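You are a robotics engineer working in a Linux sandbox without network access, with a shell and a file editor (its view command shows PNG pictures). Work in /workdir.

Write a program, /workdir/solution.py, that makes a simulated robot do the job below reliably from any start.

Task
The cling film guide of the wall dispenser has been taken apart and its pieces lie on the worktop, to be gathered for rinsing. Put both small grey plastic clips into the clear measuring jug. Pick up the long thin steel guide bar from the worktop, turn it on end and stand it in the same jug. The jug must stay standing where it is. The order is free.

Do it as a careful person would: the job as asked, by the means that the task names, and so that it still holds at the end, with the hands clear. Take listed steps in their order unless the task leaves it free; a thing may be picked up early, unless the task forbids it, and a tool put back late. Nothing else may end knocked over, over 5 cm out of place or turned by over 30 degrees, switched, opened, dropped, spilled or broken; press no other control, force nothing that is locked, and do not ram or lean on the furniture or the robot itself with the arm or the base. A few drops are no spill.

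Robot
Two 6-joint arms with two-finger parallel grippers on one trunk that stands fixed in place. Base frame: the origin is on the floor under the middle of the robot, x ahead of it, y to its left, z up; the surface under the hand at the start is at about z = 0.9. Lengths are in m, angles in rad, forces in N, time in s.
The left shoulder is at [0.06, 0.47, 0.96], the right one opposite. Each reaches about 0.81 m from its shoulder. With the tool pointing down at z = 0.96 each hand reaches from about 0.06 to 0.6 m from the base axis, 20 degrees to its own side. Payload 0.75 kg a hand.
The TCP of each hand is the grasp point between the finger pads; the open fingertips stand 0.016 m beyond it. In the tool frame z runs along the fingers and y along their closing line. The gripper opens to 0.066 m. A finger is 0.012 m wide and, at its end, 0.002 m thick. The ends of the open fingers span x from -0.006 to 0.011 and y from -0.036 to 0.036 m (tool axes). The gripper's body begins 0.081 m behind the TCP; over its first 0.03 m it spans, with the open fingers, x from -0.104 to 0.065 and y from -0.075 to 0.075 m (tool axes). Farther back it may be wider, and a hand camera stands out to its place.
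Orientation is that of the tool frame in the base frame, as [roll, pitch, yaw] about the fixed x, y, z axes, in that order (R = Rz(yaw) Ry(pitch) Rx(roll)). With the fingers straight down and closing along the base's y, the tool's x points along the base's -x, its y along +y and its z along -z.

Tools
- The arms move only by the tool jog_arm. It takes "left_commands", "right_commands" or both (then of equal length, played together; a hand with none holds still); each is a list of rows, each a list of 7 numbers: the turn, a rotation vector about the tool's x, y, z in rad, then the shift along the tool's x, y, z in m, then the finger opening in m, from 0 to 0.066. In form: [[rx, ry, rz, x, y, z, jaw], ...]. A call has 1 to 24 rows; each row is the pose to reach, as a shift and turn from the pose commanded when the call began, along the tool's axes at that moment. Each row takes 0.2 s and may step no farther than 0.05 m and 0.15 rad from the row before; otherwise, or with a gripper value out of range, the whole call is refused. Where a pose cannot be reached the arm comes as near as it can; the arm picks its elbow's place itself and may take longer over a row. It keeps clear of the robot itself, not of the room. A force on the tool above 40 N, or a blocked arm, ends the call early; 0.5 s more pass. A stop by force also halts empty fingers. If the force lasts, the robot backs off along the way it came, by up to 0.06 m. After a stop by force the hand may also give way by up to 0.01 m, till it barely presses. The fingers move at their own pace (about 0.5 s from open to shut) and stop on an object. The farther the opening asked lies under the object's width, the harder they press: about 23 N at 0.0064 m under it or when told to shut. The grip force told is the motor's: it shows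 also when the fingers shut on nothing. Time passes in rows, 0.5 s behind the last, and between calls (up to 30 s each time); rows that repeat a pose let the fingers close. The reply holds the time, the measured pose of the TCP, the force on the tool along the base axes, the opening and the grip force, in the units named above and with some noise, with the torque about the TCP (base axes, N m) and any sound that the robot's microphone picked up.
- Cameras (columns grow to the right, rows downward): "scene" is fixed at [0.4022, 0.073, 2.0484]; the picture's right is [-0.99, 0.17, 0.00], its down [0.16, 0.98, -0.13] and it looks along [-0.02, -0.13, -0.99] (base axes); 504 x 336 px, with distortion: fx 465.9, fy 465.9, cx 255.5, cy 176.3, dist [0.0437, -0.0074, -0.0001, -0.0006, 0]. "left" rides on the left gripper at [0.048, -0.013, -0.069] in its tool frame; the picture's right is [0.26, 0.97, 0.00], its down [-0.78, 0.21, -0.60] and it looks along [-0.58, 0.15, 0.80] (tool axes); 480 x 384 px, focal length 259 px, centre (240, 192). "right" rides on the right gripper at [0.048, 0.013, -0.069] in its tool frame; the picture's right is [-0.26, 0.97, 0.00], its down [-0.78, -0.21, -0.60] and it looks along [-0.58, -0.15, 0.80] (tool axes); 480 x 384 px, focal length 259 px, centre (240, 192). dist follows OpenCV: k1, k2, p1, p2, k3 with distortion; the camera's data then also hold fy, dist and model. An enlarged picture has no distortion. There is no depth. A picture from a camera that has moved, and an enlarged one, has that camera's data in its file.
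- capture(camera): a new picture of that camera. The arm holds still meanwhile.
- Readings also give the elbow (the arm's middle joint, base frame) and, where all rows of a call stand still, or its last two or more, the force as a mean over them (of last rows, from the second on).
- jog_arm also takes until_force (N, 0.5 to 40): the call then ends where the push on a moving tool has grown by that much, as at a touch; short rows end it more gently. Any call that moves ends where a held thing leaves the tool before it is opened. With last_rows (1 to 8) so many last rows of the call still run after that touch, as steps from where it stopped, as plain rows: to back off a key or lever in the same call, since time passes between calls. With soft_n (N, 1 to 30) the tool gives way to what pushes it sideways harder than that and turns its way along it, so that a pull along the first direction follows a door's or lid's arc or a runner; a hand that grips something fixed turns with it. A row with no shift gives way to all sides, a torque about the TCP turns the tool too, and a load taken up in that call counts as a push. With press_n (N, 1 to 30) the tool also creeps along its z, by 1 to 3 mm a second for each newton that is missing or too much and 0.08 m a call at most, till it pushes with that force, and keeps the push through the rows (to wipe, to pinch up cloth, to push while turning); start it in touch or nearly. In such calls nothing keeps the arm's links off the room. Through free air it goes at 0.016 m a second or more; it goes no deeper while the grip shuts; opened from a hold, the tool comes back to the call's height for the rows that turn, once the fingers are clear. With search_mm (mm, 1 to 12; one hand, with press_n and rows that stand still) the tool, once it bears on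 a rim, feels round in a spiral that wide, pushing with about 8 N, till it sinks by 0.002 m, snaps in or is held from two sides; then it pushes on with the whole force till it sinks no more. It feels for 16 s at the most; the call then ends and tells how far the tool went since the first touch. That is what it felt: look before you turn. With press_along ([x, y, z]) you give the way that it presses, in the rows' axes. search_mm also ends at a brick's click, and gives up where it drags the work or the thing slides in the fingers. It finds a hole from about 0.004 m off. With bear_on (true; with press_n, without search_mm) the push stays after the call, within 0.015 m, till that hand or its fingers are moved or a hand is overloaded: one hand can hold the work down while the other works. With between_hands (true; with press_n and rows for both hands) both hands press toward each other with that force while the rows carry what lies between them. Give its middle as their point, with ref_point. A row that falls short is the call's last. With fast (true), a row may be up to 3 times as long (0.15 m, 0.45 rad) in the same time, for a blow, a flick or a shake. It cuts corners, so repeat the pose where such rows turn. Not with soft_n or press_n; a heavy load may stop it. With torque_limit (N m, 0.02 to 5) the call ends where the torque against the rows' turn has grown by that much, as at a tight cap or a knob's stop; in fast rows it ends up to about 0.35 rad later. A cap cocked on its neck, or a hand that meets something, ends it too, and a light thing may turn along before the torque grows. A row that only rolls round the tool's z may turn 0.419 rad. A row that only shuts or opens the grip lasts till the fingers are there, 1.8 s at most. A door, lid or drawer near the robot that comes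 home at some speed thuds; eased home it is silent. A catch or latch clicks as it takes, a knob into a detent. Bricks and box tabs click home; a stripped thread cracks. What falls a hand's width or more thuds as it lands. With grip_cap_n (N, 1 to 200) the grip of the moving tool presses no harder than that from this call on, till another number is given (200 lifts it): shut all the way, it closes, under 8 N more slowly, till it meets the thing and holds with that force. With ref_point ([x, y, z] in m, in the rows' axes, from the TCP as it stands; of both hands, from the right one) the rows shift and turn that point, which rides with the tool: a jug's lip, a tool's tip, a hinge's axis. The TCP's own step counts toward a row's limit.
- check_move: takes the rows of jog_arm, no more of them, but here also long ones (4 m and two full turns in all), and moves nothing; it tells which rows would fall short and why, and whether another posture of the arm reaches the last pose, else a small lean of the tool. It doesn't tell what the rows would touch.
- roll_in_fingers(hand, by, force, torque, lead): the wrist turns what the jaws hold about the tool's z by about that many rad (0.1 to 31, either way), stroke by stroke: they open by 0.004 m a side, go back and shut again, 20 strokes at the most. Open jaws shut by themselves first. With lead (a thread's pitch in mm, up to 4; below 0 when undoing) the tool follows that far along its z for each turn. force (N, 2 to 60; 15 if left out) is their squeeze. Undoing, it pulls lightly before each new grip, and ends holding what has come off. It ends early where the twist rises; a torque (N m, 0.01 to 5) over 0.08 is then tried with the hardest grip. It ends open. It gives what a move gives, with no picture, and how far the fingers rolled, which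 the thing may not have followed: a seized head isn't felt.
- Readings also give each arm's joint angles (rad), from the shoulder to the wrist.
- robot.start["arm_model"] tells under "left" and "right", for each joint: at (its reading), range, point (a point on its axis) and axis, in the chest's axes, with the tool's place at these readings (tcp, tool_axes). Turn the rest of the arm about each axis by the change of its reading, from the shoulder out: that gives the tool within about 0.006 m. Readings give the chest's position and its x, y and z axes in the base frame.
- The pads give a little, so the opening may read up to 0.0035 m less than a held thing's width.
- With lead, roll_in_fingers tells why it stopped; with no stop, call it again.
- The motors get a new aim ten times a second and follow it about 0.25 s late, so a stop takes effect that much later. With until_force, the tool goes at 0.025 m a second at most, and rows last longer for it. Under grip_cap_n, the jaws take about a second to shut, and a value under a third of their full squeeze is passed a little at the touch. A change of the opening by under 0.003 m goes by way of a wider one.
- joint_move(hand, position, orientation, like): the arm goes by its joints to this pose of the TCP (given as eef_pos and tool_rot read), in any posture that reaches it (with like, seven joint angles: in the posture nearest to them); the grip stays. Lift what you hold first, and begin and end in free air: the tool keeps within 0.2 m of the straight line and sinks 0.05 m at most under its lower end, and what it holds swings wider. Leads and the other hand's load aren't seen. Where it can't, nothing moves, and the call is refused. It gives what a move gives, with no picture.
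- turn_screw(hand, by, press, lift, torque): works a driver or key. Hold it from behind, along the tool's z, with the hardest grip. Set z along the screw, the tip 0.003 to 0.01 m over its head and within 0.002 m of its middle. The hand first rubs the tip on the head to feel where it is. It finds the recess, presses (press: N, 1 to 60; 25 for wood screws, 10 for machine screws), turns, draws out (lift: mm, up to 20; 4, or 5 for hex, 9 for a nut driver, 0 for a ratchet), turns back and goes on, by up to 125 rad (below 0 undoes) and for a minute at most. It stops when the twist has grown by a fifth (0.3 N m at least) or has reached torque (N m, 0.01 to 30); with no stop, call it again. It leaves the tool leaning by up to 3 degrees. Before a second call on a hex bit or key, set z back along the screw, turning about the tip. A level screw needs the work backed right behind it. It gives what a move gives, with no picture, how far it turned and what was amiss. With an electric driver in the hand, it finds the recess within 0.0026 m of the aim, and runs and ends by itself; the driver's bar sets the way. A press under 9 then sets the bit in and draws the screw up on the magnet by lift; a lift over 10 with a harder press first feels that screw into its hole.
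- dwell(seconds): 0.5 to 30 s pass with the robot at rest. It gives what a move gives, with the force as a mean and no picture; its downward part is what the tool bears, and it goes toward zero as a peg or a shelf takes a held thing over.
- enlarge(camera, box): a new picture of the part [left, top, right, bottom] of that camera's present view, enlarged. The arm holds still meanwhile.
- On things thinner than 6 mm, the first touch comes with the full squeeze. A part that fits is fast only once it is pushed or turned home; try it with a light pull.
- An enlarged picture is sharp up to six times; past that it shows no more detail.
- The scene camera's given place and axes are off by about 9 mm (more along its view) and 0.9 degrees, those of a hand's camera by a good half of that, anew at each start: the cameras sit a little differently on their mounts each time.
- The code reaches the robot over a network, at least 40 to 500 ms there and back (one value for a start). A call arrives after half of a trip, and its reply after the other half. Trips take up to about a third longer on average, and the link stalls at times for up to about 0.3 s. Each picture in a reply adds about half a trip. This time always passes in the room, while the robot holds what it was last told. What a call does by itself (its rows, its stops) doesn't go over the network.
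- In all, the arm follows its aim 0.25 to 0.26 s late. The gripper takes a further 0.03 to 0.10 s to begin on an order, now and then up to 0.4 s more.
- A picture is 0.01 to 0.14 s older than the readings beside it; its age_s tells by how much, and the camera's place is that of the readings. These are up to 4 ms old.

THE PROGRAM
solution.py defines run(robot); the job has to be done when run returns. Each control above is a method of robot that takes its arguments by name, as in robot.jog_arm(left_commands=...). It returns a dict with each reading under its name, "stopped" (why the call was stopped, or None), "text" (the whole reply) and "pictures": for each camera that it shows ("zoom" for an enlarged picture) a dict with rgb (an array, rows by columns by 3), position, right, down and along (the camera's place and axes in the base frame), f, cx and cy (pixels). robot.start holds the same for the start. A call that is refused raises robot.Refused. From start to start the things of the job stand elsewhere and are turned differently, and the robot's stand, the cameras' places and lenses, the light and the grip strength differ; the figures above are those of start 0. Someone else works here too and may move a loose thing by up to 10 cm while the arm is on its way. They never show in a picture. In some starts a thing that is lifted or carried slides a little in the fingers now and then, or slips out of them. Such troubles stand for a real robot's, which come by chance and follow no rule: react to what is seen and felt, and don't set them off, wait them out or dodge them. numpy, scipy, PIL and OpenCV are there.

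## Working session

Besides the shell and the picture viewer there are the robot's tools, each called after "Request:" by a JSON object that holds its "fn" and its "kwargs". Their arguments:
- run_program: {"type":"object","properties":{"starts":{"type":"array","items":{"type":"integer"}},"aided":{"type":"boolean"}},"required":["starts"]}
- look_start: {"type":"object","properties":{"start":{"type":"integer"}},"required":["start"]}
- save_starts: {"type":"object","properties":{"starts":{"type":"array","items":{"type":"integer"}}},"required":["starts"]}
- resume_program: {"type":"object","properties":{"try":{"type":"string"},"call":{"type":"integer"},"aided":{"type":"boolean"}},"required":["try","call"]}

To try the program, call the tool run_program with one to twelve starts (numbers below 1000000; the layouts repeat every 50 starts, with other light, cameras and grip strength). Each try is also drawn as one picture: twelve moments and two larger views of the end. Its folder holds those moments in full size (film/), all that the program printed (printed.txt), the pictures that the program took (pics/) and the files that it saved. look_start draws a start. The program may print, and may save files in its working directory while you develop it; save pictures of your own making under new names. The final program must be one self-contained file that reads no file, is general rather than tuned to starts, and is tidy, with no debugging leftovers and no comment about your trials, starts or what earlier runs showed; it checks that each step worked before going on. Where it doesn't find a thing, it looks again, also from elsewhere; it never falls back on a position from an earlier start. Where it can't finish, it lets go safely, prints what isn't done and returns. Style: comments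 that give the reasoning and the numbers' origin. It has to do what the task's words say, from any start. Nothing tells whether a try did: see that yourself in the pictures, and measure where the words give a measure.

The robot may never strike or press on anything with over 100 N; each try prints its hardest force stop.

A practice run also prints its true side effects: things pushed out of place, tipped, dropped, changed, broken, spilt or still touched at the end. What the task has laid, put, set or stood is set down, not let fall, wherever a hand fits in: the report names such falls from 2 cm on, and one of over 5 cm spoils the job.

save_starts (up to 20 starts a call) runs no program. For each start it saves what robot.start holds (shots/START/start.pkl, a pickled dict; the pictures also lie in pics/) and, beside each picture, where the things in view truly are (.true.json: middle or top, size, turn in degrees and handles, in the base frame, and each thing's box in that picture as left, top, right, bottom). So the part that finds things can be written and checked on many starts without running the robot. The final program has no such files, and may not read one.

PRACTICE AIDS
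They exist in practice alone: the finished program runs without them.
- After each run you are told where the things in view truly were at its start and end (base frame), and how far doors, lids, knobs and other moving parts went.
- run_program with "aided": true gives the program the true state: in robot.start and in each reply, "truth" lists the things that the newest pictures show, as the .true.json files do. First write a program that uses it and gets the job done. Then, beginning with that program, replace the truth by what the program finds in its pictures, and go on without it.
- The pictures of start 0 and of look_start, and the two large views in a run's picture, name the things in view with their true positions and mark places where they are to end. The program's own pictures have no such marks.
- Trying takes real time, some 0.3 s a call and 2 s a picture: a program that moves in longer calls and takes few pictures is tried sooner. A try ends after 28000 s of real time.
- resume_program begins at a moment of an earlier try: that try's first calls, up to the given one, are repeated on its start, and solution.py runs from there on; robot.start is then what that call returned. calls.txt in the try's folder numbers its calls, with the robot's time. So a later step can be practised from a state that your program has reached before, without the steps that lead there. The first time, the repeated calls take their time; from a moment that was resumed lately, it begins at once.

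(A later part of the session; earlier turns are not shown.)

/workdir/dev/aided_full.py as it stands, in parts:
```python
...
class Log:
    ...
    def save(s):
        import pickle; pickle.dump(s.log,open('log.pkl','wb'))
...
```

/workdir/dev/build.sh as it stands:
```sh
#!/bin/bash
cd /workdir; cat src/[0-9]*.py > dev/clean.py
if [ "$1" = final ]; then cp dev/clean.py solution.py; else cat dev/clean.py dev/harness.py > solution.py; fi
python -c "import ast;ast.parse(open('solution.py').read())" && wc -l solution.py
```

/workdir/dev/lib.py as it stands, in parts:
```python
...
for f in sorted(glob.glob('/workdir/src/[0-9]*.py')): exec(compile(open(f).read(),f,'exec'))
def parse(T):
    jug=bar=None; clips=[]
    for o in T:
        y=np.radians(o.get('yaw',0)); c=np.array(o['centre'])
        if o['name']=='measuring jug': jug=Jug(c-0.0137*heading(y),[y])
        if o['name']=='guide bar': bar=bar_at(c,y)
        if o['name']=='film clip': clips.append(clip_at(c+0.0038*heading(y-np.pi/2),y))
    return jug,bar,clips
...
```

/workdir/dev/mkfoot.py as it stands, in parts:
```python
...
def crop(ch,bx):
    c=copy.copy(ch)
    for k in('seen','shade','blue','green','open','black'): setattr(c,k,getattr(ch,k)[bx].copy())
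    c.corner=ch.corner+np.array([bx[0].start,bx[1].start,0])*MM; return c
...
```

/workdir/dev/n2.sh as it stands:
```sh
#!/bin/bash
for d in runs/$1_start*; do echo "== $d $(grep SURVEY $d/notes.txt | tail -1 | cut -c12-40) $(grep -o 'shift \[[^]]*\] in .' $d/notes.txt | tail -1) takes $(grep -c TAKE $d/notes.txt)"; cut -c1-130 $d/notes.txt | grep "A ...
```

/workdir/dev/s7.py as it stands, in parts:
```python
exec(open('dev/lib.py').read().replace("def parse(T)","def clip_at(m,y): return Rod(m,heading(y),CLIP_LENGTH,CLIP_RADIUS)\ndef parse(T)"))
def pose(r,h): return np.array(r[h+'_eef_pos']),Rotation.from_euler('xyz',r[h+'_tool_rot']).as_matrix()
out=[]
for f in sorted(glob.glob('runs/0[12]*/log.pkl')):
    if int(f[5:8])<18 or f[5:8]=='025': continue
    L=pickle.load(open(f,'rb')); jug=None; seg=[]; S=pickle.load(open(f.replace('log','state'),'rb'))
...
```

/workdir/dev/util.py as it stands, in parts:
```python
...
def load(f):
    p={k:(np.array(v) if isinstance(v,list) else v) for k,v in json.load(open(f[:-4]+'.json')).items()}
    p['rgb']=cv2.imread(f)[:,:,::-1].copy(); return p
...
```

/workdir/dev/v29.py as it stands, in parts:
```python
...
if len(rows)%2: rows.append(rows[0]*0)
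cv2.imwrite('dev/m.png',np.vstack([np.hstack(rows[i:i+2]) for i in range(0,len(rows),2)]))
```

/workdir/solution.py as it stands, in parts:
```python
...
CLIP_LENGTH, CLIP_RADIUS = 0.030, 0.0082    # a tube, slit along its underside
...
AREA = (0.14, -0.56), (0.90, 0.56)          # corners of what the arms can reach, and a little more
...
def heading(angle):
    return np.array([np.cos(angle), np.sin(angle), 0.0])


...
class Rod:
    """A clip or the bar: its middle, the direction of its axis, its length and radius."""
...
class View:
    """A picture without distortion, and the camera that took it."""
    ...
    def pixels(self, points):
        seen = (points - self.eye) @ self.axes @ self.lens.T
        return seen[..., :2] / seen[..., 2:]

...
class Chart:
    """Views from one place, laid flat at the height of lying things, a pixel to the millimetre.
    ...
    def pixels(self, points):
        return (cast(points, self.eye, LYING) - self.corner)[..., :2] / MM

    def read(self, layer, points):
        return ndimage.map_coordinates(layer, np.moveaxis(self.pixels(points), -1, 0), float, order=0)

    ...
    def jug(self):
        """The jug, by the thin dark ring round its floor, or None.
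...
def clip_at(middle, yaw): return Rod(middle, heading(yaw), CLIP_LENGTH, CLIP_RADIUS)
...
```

Request:
{"fn": "run_program", "kwargs": {"starts": [286,289,272,253,294,297], "aided": true}}

```text
start 286: the program ran to its end; ended at 263 s after 163 calls; force stops 0; side effects: none; picture: runs/027_start286/film.png
truly, at the start (base frame, m): film clip middle [0.304, 0.122, 0.907], turned -22.0 degrees; measuring jug middle [0.591, -0.183, 0.972], turned -100.0 degrees; film clip middle [0.374, -0.131, 0.907], turned -52.0 degrees; guide bar middle [0.363, -0.029, 0.907], turned -173.0 degrees; lid middle [0.59, 0.4, 0.959], turned -84.0 degrees; food box middle [0.59, 0.4, 0.93], turned -84.0 degrees; cherry tomato middle [0.594, -0.391, 0.922], turned -10.0 degrees; cereal bowl middle [0.61, -0.4, 0.934], turned -90.0 degrees; cherry tomato middle [0.61, -0.418, 0.922], turned -90.0 degrees; cherry tomato middle [0.626, -0.391, 0.922], turned -50.0 degrees; film clip's sprung half middle [0.366, -0.137, 0.908], turned to -6.0 degrees (shut -6.0, open 28.0); tomato middle [0.63, -0.61, 0.931], turned -90.0 degrees; side plate middle [0.62, -0.62, 0.91], turned -70.0 degrees; film clip's sprung half middle [0.301, 0.113, 0.908], turned to -6.0 degrees (shut -6.0, open 28.0); sponge middle [0.62, 0.66, 0.916]; bread roll middle [0.59, 0.22, 0.923]
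truly, at the end (base frame, m): film clip middle [0.569, -0.163, 0.911], turned -96.0 degrees; measuring jug middle [0.591, -0.183, 0.972], turned -100.0 degrees; film clip middle [0.622, -0.17, 0.912], turned 16.0 degrees; guide bar middle [0.549, -0.205, 1.058], turned -143.0 degrees; lid middle [0.59, 0.4, 0.959], turned -84.0 degrees; food box middle [0.59, 0.4, 0.93], turned -84.0 degrees; cherry tomato middle [0.594, -0.391, 0.922], turned -10.0 degrees; cereal bowl middle [0.61, -0.4, 0.934], turned -90.0 degrees; cherry tomato middle [0.61, -0.418, 0.922], turned -90.0 degrees; cherry tomato middle [0.626, -0.391, 0.922], turned -50.0 degrees; tomato middle [0.63, -0.61, 0.931], turned -90.0 degrees; side plate middle [0.62, -0.62, 0.91], turned -70.0 degrees; sponge middle [0.62, 0.66, 0.916]; bread roll middle [0.59, 0.22, 0.923]
truly, parts that move: film clip's sprung half turns from -6 (shut) to 28 (open) degrees: -6 at the start, -6 to -6 on the way, -6 at the end; film clip's sprung half turns from -6 (shut) to 28 (open) degrees: -6 at the start, -6 to -6 on the way, -6 at the end; film clip's sprung half turns from -6 (shut) to 28 (open) degrees: -6.1 at the start, -6.1 to -6.1 on the way, -6.1 at the end; film clip's sprung half turns from -6 (shut) to 28 (open) degrees: -6.1 at the start, -6.1 to -6.1 on the way, -6.1 at the end; film clip's sprung half turns from -6 (shut) to 28 (open) degrees: -6.1 at the start, -6.1 to -6.1 on the way, -6.1 at the end; film clip's sprung half turns from -6 (shut) to 28 (open) degrees: -6.1 at the start, -6.1 to -6.1 on the way, -6.1 at the end; film clip's sprung half turns from -6 (shut) to 28 (open) degrees: -6.1 at the start, -6.1 to -6 on the way, -6 at the end; dispenser lid turns from 0 (shut) to 102 (open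) degrees: 101.7 at the start, 101.7 to 101.7 on the way, 101.7 at the end
done: both clips and the bar are in the jug

start 289: the program ran to its end; ended at 334 s after 264 calls; force stops 0; side effects: none; picture: runs/027_start289/film.png
truly, at the start (base frame, m): film clip middle [0.451, 0.153, 0.907], turned 34.0 degrees; measuring jug middle [0.687, -0.15, 0.972], turned 38.0 degrees; film clip middle [0.519, -0.052, 0.907], turned -110.0 degrees; guide bar middle [0.448, -0.131, 0.907], turned 87.0 degrees; film clip's sprung half middle [0.457, 0.145, 0.908], turned to -6.0 degrees (shut -6.0, open 28.0)
truly, at the end (base frame, m): film clip middle [0.667, -0.143, 0.911], turned 18.0 degrees; measuring jug middle [0.686, -0.15, 0.972], turned 38.0 degrees; guide bar middle [0.617, -0.165, 1.058], turned 1.0 degrees
truly, parts that move: film clip's sprung half turns from -6 (shut) to 28 (open) degrees: -6 at the start, -6 to -6 on the way, -6 at the end; film clip's sprung half turns from -6 (shut) to 28 (open) degrees: -6 at the start, -6 to -6 on the way, -6 at the end; film clip's sprung half turns from -6 (shut) to 28 (open) degrees: -6 at the start, -6 to -6 on the way, -6 at the end; top right kitchen unit drawer slides from 0 (shut) to 575 (open) mm: 0 at the start, 0 to 0 on the way, 0 at the end; second right kitchen unit drawer slides from 0 (shut) to 575 (open) mm: 0 at the start, 0 to 0 on the way, 0 at the end; film clip's sprung half turns from -6 (shut) to 28 (open) degrees: -6 at the start, -6 to -6 on the way, -6 at the end; film clip's sprung half turns from -6 (shut) to 28 (open) degrees: -6 at the start, -6 to -6 on the way, -6 at the end; film clip's sprung half turns from -6 (shut) to 28 (open) degrees: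 -6.1 at the start, -6.1 to -6.1 on the way, -6.1 at the end
setback: the right hand does not find the thing where it lay
setback: the thing lies just out of the right arm's reach
setback: the hand and the scene camera disagree about a clip's place
done: both clips and the bar are in the jug

start 272: the program ran to its end; ended at 249 s after 207 calls; force stops 0; side effects: none; picture: runs/027_start272/film.png
truly, at the start (base frame, m): film clip middle [0.31, 0.109, 0.907], turned -149.0 degrees; measuring jug middle [0.551, 0.06, 0.972], turned -133.0 degrees; film clip middle [0.367, -0.181, 0.907], turned 8.0 degrees; guide bar middle [0.41, -0.04, 0.907], turned -90.0 degrees; film clip's sprung half middle [0.368, -0.19, 0.908], turned to -6.0 degrees (shut -6.0, open 28.0); lid middle [0.64, 0.45, 0.959], turned -84.0 degrees; food box middle [0.64, 0.45, 0.93], turned -84.0 degrees; film clip's sprung half middle [0.305, 0.117, 0.908], turned to -6.0 degrees (shut -6.0, open 28.0); cherry tomato middle [0.644, -0.341, 0.922], turned -10.0 degrees; cherry tomato middle [0.66, -0.368, 0.922], turned -90.0 degrees; cereal bowl middle [0.66, -0.35, 0.934], turned -90.0 degrees
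truly, at the end (base frame, m): film clip middle [0.547, 0.086, 0.912], turned 165.0 degrees; measuring jug middle [0.55, 0.061, 0.972], turned -132.0 degrees; film clip middle [0.556, 0.05, 0.91], turned -15.0 degrees; guide bar middle [0.505, 0.086, 1.058], turned -16.0 degrees; lid middle [0.64, 0.45, 0.959], turned -84.0 degrees; food box middle [0.64, 0.45, 0.93], turned -84.0 degrees; cherry tomato middle [0.644, -0.341, 0.922], turned -10.0 degrees
truly, parts that move: film clip's sprung half turns from -6 (shut) to 28 (open) degrees: -6 at the start, -6 to -6 on the way, -6 at the end; film clip's sprung half turns from -6 (shut) to 28 (open) degrees: -6 at the start, -6 to -6 on the way, -6 at the end; top left kitchen unit drawer slides from 0 (shut) to 575 (open) mm: 0 at the start, 0 to 0 on the way, 0 at the end; film clip's sprung half turns from -6 (shut) to 28 (open) degrees: -6.1 at the start, -6.1 to -6.1 on the way, -6.1 at the end; film clip's sprung half turns from -6 (shut) to 28 (open) degrees: -6.1 at the start, -6.1 to -6.1 on the way, -6.1 at the end; film clip's sprung half turns from -6 (shut) to 28 (open) degrees: -6.1 at the start, -6.1 to -6.1 on the way, -6.1 at the end; film clip's sprung half turns from -6 (shut) to 28 (open) degrees: -6.1 at the start, -6.1 to -6.1 on the way, -6.1 at the end; film clip's sprung half turns from -6 (shut) to 28 (open) degrees: -6.1 at the start, -6.1 to -6.1 on the way, -6.1 at the end
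done: both clips and the bar are in the jug

start 253: the program ran to its end; ended at 296 s after 216 calls; force stops 0; side effects: none; picture: runs/027_start253/film.png
truly, at the start (base frame, m): film clip middle [0.278, -0.008, 0.907], turned -16.0 degrees; measuring jug middle [0.532, 0.104, 0.972], turned -102.0 degrees; film clip middle [0.242, -0.204, 0.907], turned 146.0 degrees; guide bar middle [0.396, 0.017, 0.907], turned 83.0 degrees; lid middle [0.59, 0.5, 0.959], turned -84.0 degrees; food box middle [0.59, 0.5, 0.93], turned -84.0 degrees; film clip's sprung half middle [0.248, -0.196, 0.908], turned to -6.0 degrees (shut -6.0, open 28.0); bread roll middle [0.59, 0.32, 0.923]; tomato middle [0.63, -0.51, 0.931], turned -90.0 degrees; side plate middle [0.62, -0.52, 0.91], turned -70.0 degrees; cherry tomato middle [0.594, -0.291, 0.922], turned -10.0 degrees; cherry tomato middle [0.61, -0.318, 0.922], turned -90.0 degrees; cereal bowl middle [0.61, -0.3, 0.934], turned -90.0 degrees; cherry tomato middle [0.626, -0.291, 0.922], turned -50.0 degrees
truly, at the end (base frame, m): film clip middle [0.508, 0.141, 0.91], turned -104.0 degrees; measuring jug middle [0.531, 0.104, 0.972], turned -102.0 degrees; film clip middle [0.547, 0.149, 0.911], turned 2.0 degrees; guide bar middle [0.48, 0.103, 1.058], turned 16.0 degrees; lid middle [0.59, 0.5, 0.959], turned -84.0 degrees; food box middle [0.59, 0.5, 0.93], turned -84.0 degrees; bread roll middle [0.59, 0.32, 0.923]; tomato middle [0.63, -0.51, 0.931], turned -90.0 degrees; side plate middle [0.62, -0.52, 0.91], turned -70.0 degrees; cherry tomato middle [0.594, -0.291, 0.922], turned -10.0 degrees; cherry tomato middle [0.61, -0.318, 0.922], turned -90.0 degrees; cereal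 bowl middle [0.61, -0.3, 0.934], turned -90.0 degrees; cherry tomato middle [0.626, -0.291, 0.922], turned -50.0 degrees
truly, parts that move: film clip's sprung half turns from -6 (shut) to 28 (open) degrees: -6 at the start, -6 to -6 on the way, -6 at the end; film clip's sprung half turns from -6 (shut) to 28 (open) degrees: -6 at the start, -6 to -6 on the way, -6 at the end; film clip's sprung half turns from -6 (shut) to 28 (open) degrees: -6 at the start, -6 to -6 on the way, -6 at the end; film clip's sprung half turns from -6 (shut) to 28 (open) degrees: -6 at the start, -6 to -6 on the way, -6 at the end; film clip's sprung half turns from -6 (shut) to 28 (open) degrees: -6 at the start, -6 to -6 on the way, -6 at the end; film clip's sprung half turns from -6 (shut) to 28 (open) degrees: -6.1 at the start, -6.1 to -6.1 on the way, -6.1 at the end; film clip's sprung half turns from -6 (shut) to 28 (open) degrees: -6.1 at the start, -6.1 to -6.1 on the way, -6.1 at the end; film clip's sprung half turns from -6 (shut) to 28 (open) degrees: -6.1 at the start, -6.1 to -6.1 on the way, -6.1 at the end
setback: the left hand does not find the thing where it lay
setback: the hand and the scene camera disagree about a clip's place
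done: both clips and the bar are in the jug

start 294: the program ran to its end; ended at 283 s after 183 calls; force stops 0; side effects: none; picture: runs/027_start294/film.png
truly, at the start (base frame, m): film clip middle [0.354, 0.126, 0.907], turned 138.0 degrees; measuring jug middle [0.597, -0.148, 0.972], turned -155.0 degrees; film clip middle [0.291, -0.081, 0.907], turned -68.0 degrees; guide bar middle [0.431, -0.091, 0.907], turned 102.0 degrees; lid middle [0.64, 0.4, 0.959], turned -84.0 degrees; food box middle [0.64, 0.4, 0.93], turned -84.0 degrees; cherry tomato middle [0.644, -0.391, 0.922], turned -10.0 degrees; film clip's sprung half middle [0.361, 0.133, 0.908], turned to -6.0 degrees (shut -6.0, open 28.0); cereal bowl middle [0.66, -0.4, 0.934], turned -90.0 degrees; cherry tomato middle [0.66, -0.418, 0.922], turned -90.0 degrees
truly, at the end (base frame, m): film clip middle [0.614, -0.111, 0.91], turned -168.0 degrees; measuring jug middle [0.597, -0.148, 0.972], turned -155.0 degrees; film clip middle [0.622, -0.16, 0.91], turned -45.0 degrees; guide bar middle [0.557, -0.158, 1.059], turned 14.0 degrees; cherry tomato middle [0.644, -0.391, 0.922], turned -10.0 degrees; cereal bowl middle [0.66, -0.4, 0.934], turned -90.0 degrees; cherry tomato middle [0.66, -0.418, 0.922], turned -90.0 degrees
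truly, parts that move: film clip's sprung half turns from -6 (shut) to 28 (open) degrees: -6 at the start, -6 to -6 on the way, -6 at the end; film clip's sprung half turns from -6 (shut) to 28 (open) degrees: -6 at the start, -6 to -6 on the way, -6 at the end; film clip's sprung half turns from -6 (shut) to 28 (open) degrees: -6 at the start, -6 to -6 on the way, -6 at the end; top right kitchen unit drawer slides from 0 (shut) to 575 (open) mm: 0 at the start, 0 to 0 on the way, 0 at the end; film clip's sprung half turns from -6 (shut) to 28 (open) degrees: -6.1 at the start, -6.1 to -6.1 on the way, -6.1 at the end; film clip's sprung half turns from -6 (shut) to 28 (open) degrees: -6.1 at the start, -6.1 to -6.1 on the way, -6.1 at the end; film clip's sprung half turns from -6 (shut) to 28 (open) degrees: -6.1 at the start, -6.1 to -6.1 on the way, -6.1 at the end; film clip's sprung half turns from -6 (shut) to 28 (open) degrees: -6.1 at the start, -6.1 to -6.1 on the way, -6.1 at the end
done: both clips and the bar are in the jug

start 297: the program ran to its end; ended at 276 s after 223 calls; force stops 0; side effects: none; picture: runs/027_start297/film.png
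truly, at the start (base frame, m): film clip middle [0.461, 0.116, 0.907], turned -2.0 degrees; measuring jug middle [0.601, 0.089, 0.972], turned 169.0 degrees; film clip middle [0.311, -0.248, 0.907], turned 22.0 degrees; guide bar middle [0.397, -0.087, 0.907], turned -87.0 degrees; film clip's sprung half middle [0.314, -0.257, 0.908], turned to -6.0 degrees (shut -6.0, open 28.0); lid middle [0.64, 0.45, 0.959], turned -84.0 degrees; food box middle [0.64, 0.45, 0.93], turned -84.0 degrees; cherry tomato middle [0.644, -0.341, 0.922], turned -10.0 degrees; cereal bowl middle [0.66, -0.35, 0.934], turned -90.0 degrees; cherry tomato middle [0.66, -0.368, 0.922], turned -90.0 degrees
truly, at the end (base frame, m): measuring jug middle [0.602, 0.089, 0.972], turned 169.0 degrees; film clip middle [0.642, 0.1, 0.912], turned 48.0 degrees; guide bar middle [0.561, 0.101, 1.058], turned -17.0 degrees; lid middle [0.64, 0.45, 0.959], turned -84.0 degrees; food box middle [0.64, 0.45, 0.93], turned -84.0 degrees; cherry tomato middle [0.644, -0.341, 0.922], turned -10.0 degrees; cherry tomato middle [0.66, -0.368, 0.922], turned -90.0 degrees; cereal bowl middle [0.66, -0.35, 0.934], turned -90.0 degrees
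truly, parts that move: film clip's sprung half turns from -6 (shut) to 28 (open) degrees: -6 at the start, -6.1 to -6 on the way, -6 at the end; film clip's sprung half turns from -6 (shut) to 28 (open) degrees: -6 at the start, -6 to -6 on the way, -6 at the end; film clip's sprung half turns from -6 (shut) to 28 (open) degrees: -6 at the start, -6 to -6 on the way, -6 at the end; top left kitchen unit drawer slides from 0 (shut) to 575 (open) mm: 0 at the start, 0 to 0 on the way, 0 at the end; film clip's sprung half turns from -6 (shut) to 28 (open) degrees: -6.1 at the start, -6.1 to -6.1 on the way, -6.1 at the end; film clip's sprung half turns from -6 (shut) to 28 (open) degrees: -6.1 at the start, -6.1 to -6.1 on the way, -6.1 at the end; film clip's sprung half turns from -6 (shut) to 28 (open) degrees: -6.1 at the start, -6.1 to -6.1 on the way, -6.1 at the end; film clip's sprung half turns from -6 (shut) to 28 (open) degrees: -6.1 at the start, -6.1 to -6.1 on the way, -6.1 at the end
setback: the hand and the scene camera disagree about a clip's place
done: both clips and the bar are in the jug
```

```bash
cd /workdir; dev/n2.sh 027; sed -i 's/int(f\[5:8\])<18/int(f[5:8])<int(sys.argv[1])/' dev/s7.py; python dev/s7.py 27 | head -6; for s in 289 297; do tail -1 runs/027_start$s/notes.txt | cut -c1-200; done
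```

```text
== runs/027_start253 jug [538, 122] [5, 4] bar Non shift [0, 24] in 2 takes 6
108 LAY_DOWN
204   AT FLOOR foot(side,lat,z) [-13, -10, 3] rim r 34 lean 18
== runs/027_start272 jug [559, 68] [0, -3] bar Non shift [-5, 9] in 2 takes 4
 78 LAY_DOWN
193   AT FLOOR foot(side,lat,z) [-15, -1, 3] rim r 23 lean 15
== runs/027_start286 jug [586, -164] [-8, 5] bar N shift [6, 6] in 2 takes 3
150   AT FLOOR foot(side,lat,z) [-18, -6, 3] rim r 23 lean 16
== runs/027_start289 jug [676, -154] [1, 4] bar No shift [19, 14] in 2 takes 7
 29 take SETBACK the thing lies just out of the right arm's reach
 46   ! right hand out of reach, approached as far as the arm can: row 8 (row 8: the arm is stretched; short
125 LAY_DOWN
249   AT FLOOR foot(side,lat,z) [-11, 0, 4] rim r 27 lean 15
== runs/027_start294 jug [608, -132] [-1, 11] bar  shift [-14, -1] in 2 takes 4
 65 LAY_DOWN
169   AT FLOOR foot(side,lat,z) [-22, 5, 4] rim r 17 lean 15
== runs/027_start297 jug [619, 95] [3, 8] bar None shift [-2, 23] in 2 takes 5
 99 LAY_DOWN
210   AT FLOOR foot(side,lat,z) [-13, 0, 4] rim r 33 lean 18
12 [ 4.  5.  8. 10. 12.]
027_start289 4 call 172 tool pt [25, 37, -36] at [-60, 15, 149] lean 53 est-true [1, 4] tcp [-4, 3, 148] rows 1 0.0153
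027_start289 5 call 90 tool pt [25, 37, -36] at [-59, 15, 150] lean 54 est-true [2, 4] tcp [-3, 3, 148] rows 1 0.0154
027_start297 8 call 65 tool pt [21, 30, -23] at [-9, 52, 149] lean 48 est-true [4, 8] tcp [0, 10, 149] rows 1 0.0154
027_start297 9 call 141 tool pt [21, 30, -23] at [-10, 53, 150] lean 49 est-true [3, 8] tcp [-1, 10, 151] rows 1 0.015
027_start294 10 call 34 tool pt [25, 37, -36] at [-58, 18, 155] lean 39 est-true [-1, 11] tcp [-3, 8, 142] rows 1 0.0152
265 SURVEY jug [676, -154] [1, 4] bar None None clips [] true [[668, -147, 911], [686, -189, 908]] shift [19, 14] in 2 standing True
224 SURVEY jug [619, 95] [3, 8] bar None None clips [] true [[598, 83, 912], [645, 97, 912]] shift [-2, 23] in 2 standing True
```

```bash
cd /workdir && dev/build.sh final && md5sum solution.py && cp solution.py dev/final_v2.py && grep -c "harness\|inject\|truth" solution.py; awk 'length>120' solution.py | wc -l; ls runs | grep -c "start10[0-9][0-9]"
cat > dev/endview.py <<'E'
# crops round the jug from the final survey's enlarged pictures of each try of a run
exec(open('dev/lib.py').read().replace("def parse(T)","def clip_at(m,y): return Rod(m,heading(y),CLIP_LENGTH,CLIP_RADIUS)\ndef parse(T)"))
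from PIL import Image, ImageDraw
tiles=[]
for d in sorted(glob.glob(f'runs/{sys.argv[1]}_start*')):
    fs=sorted(glob.glob(d+'/pics/*_zoom.png')); pics=[]
    for f in fs[::-1]:
        p=json.load(open(f[:-3]+'json')); p['rgb']=np.array(Image.open(f).convert('RGB')); pics.append(p)
        if p['f']<700: break
    pics=pics[::-1]; V=[View(p) for p in pics]; jug=Chart(V,*AREA).jug()
    at=[v.pixels(jug.foot) for v in V[1:]]; k=int(np.argmax([min(a[0],504-a[0],a[1],336-a[1]) for a in at])); a=at[k]
    im=Image.fromarray(pics[k+1]['rgb']).crop((a[0]-85,a[1]-85,a[0]+85,a[1]+85)).resize((280,280),Image.BICUBIC)
    ImageDraw.Draw(im).text((4,4),d.split('start')[1],fill=(255,0,0)); tiles.append(im)
m=Image.new('RGB',(280*5,280*((len(tiles)+4)//5)))
for i,t in enumerate(tiles): m.paste(t,(i%5*280,i//5*280))
m.save('dev/m.png')
E
python dev/endview.py 024
```

```text
1577 solution.py
80384de59f2bbd943cd7a887a8e09e19  solution.py
0
0
0
```

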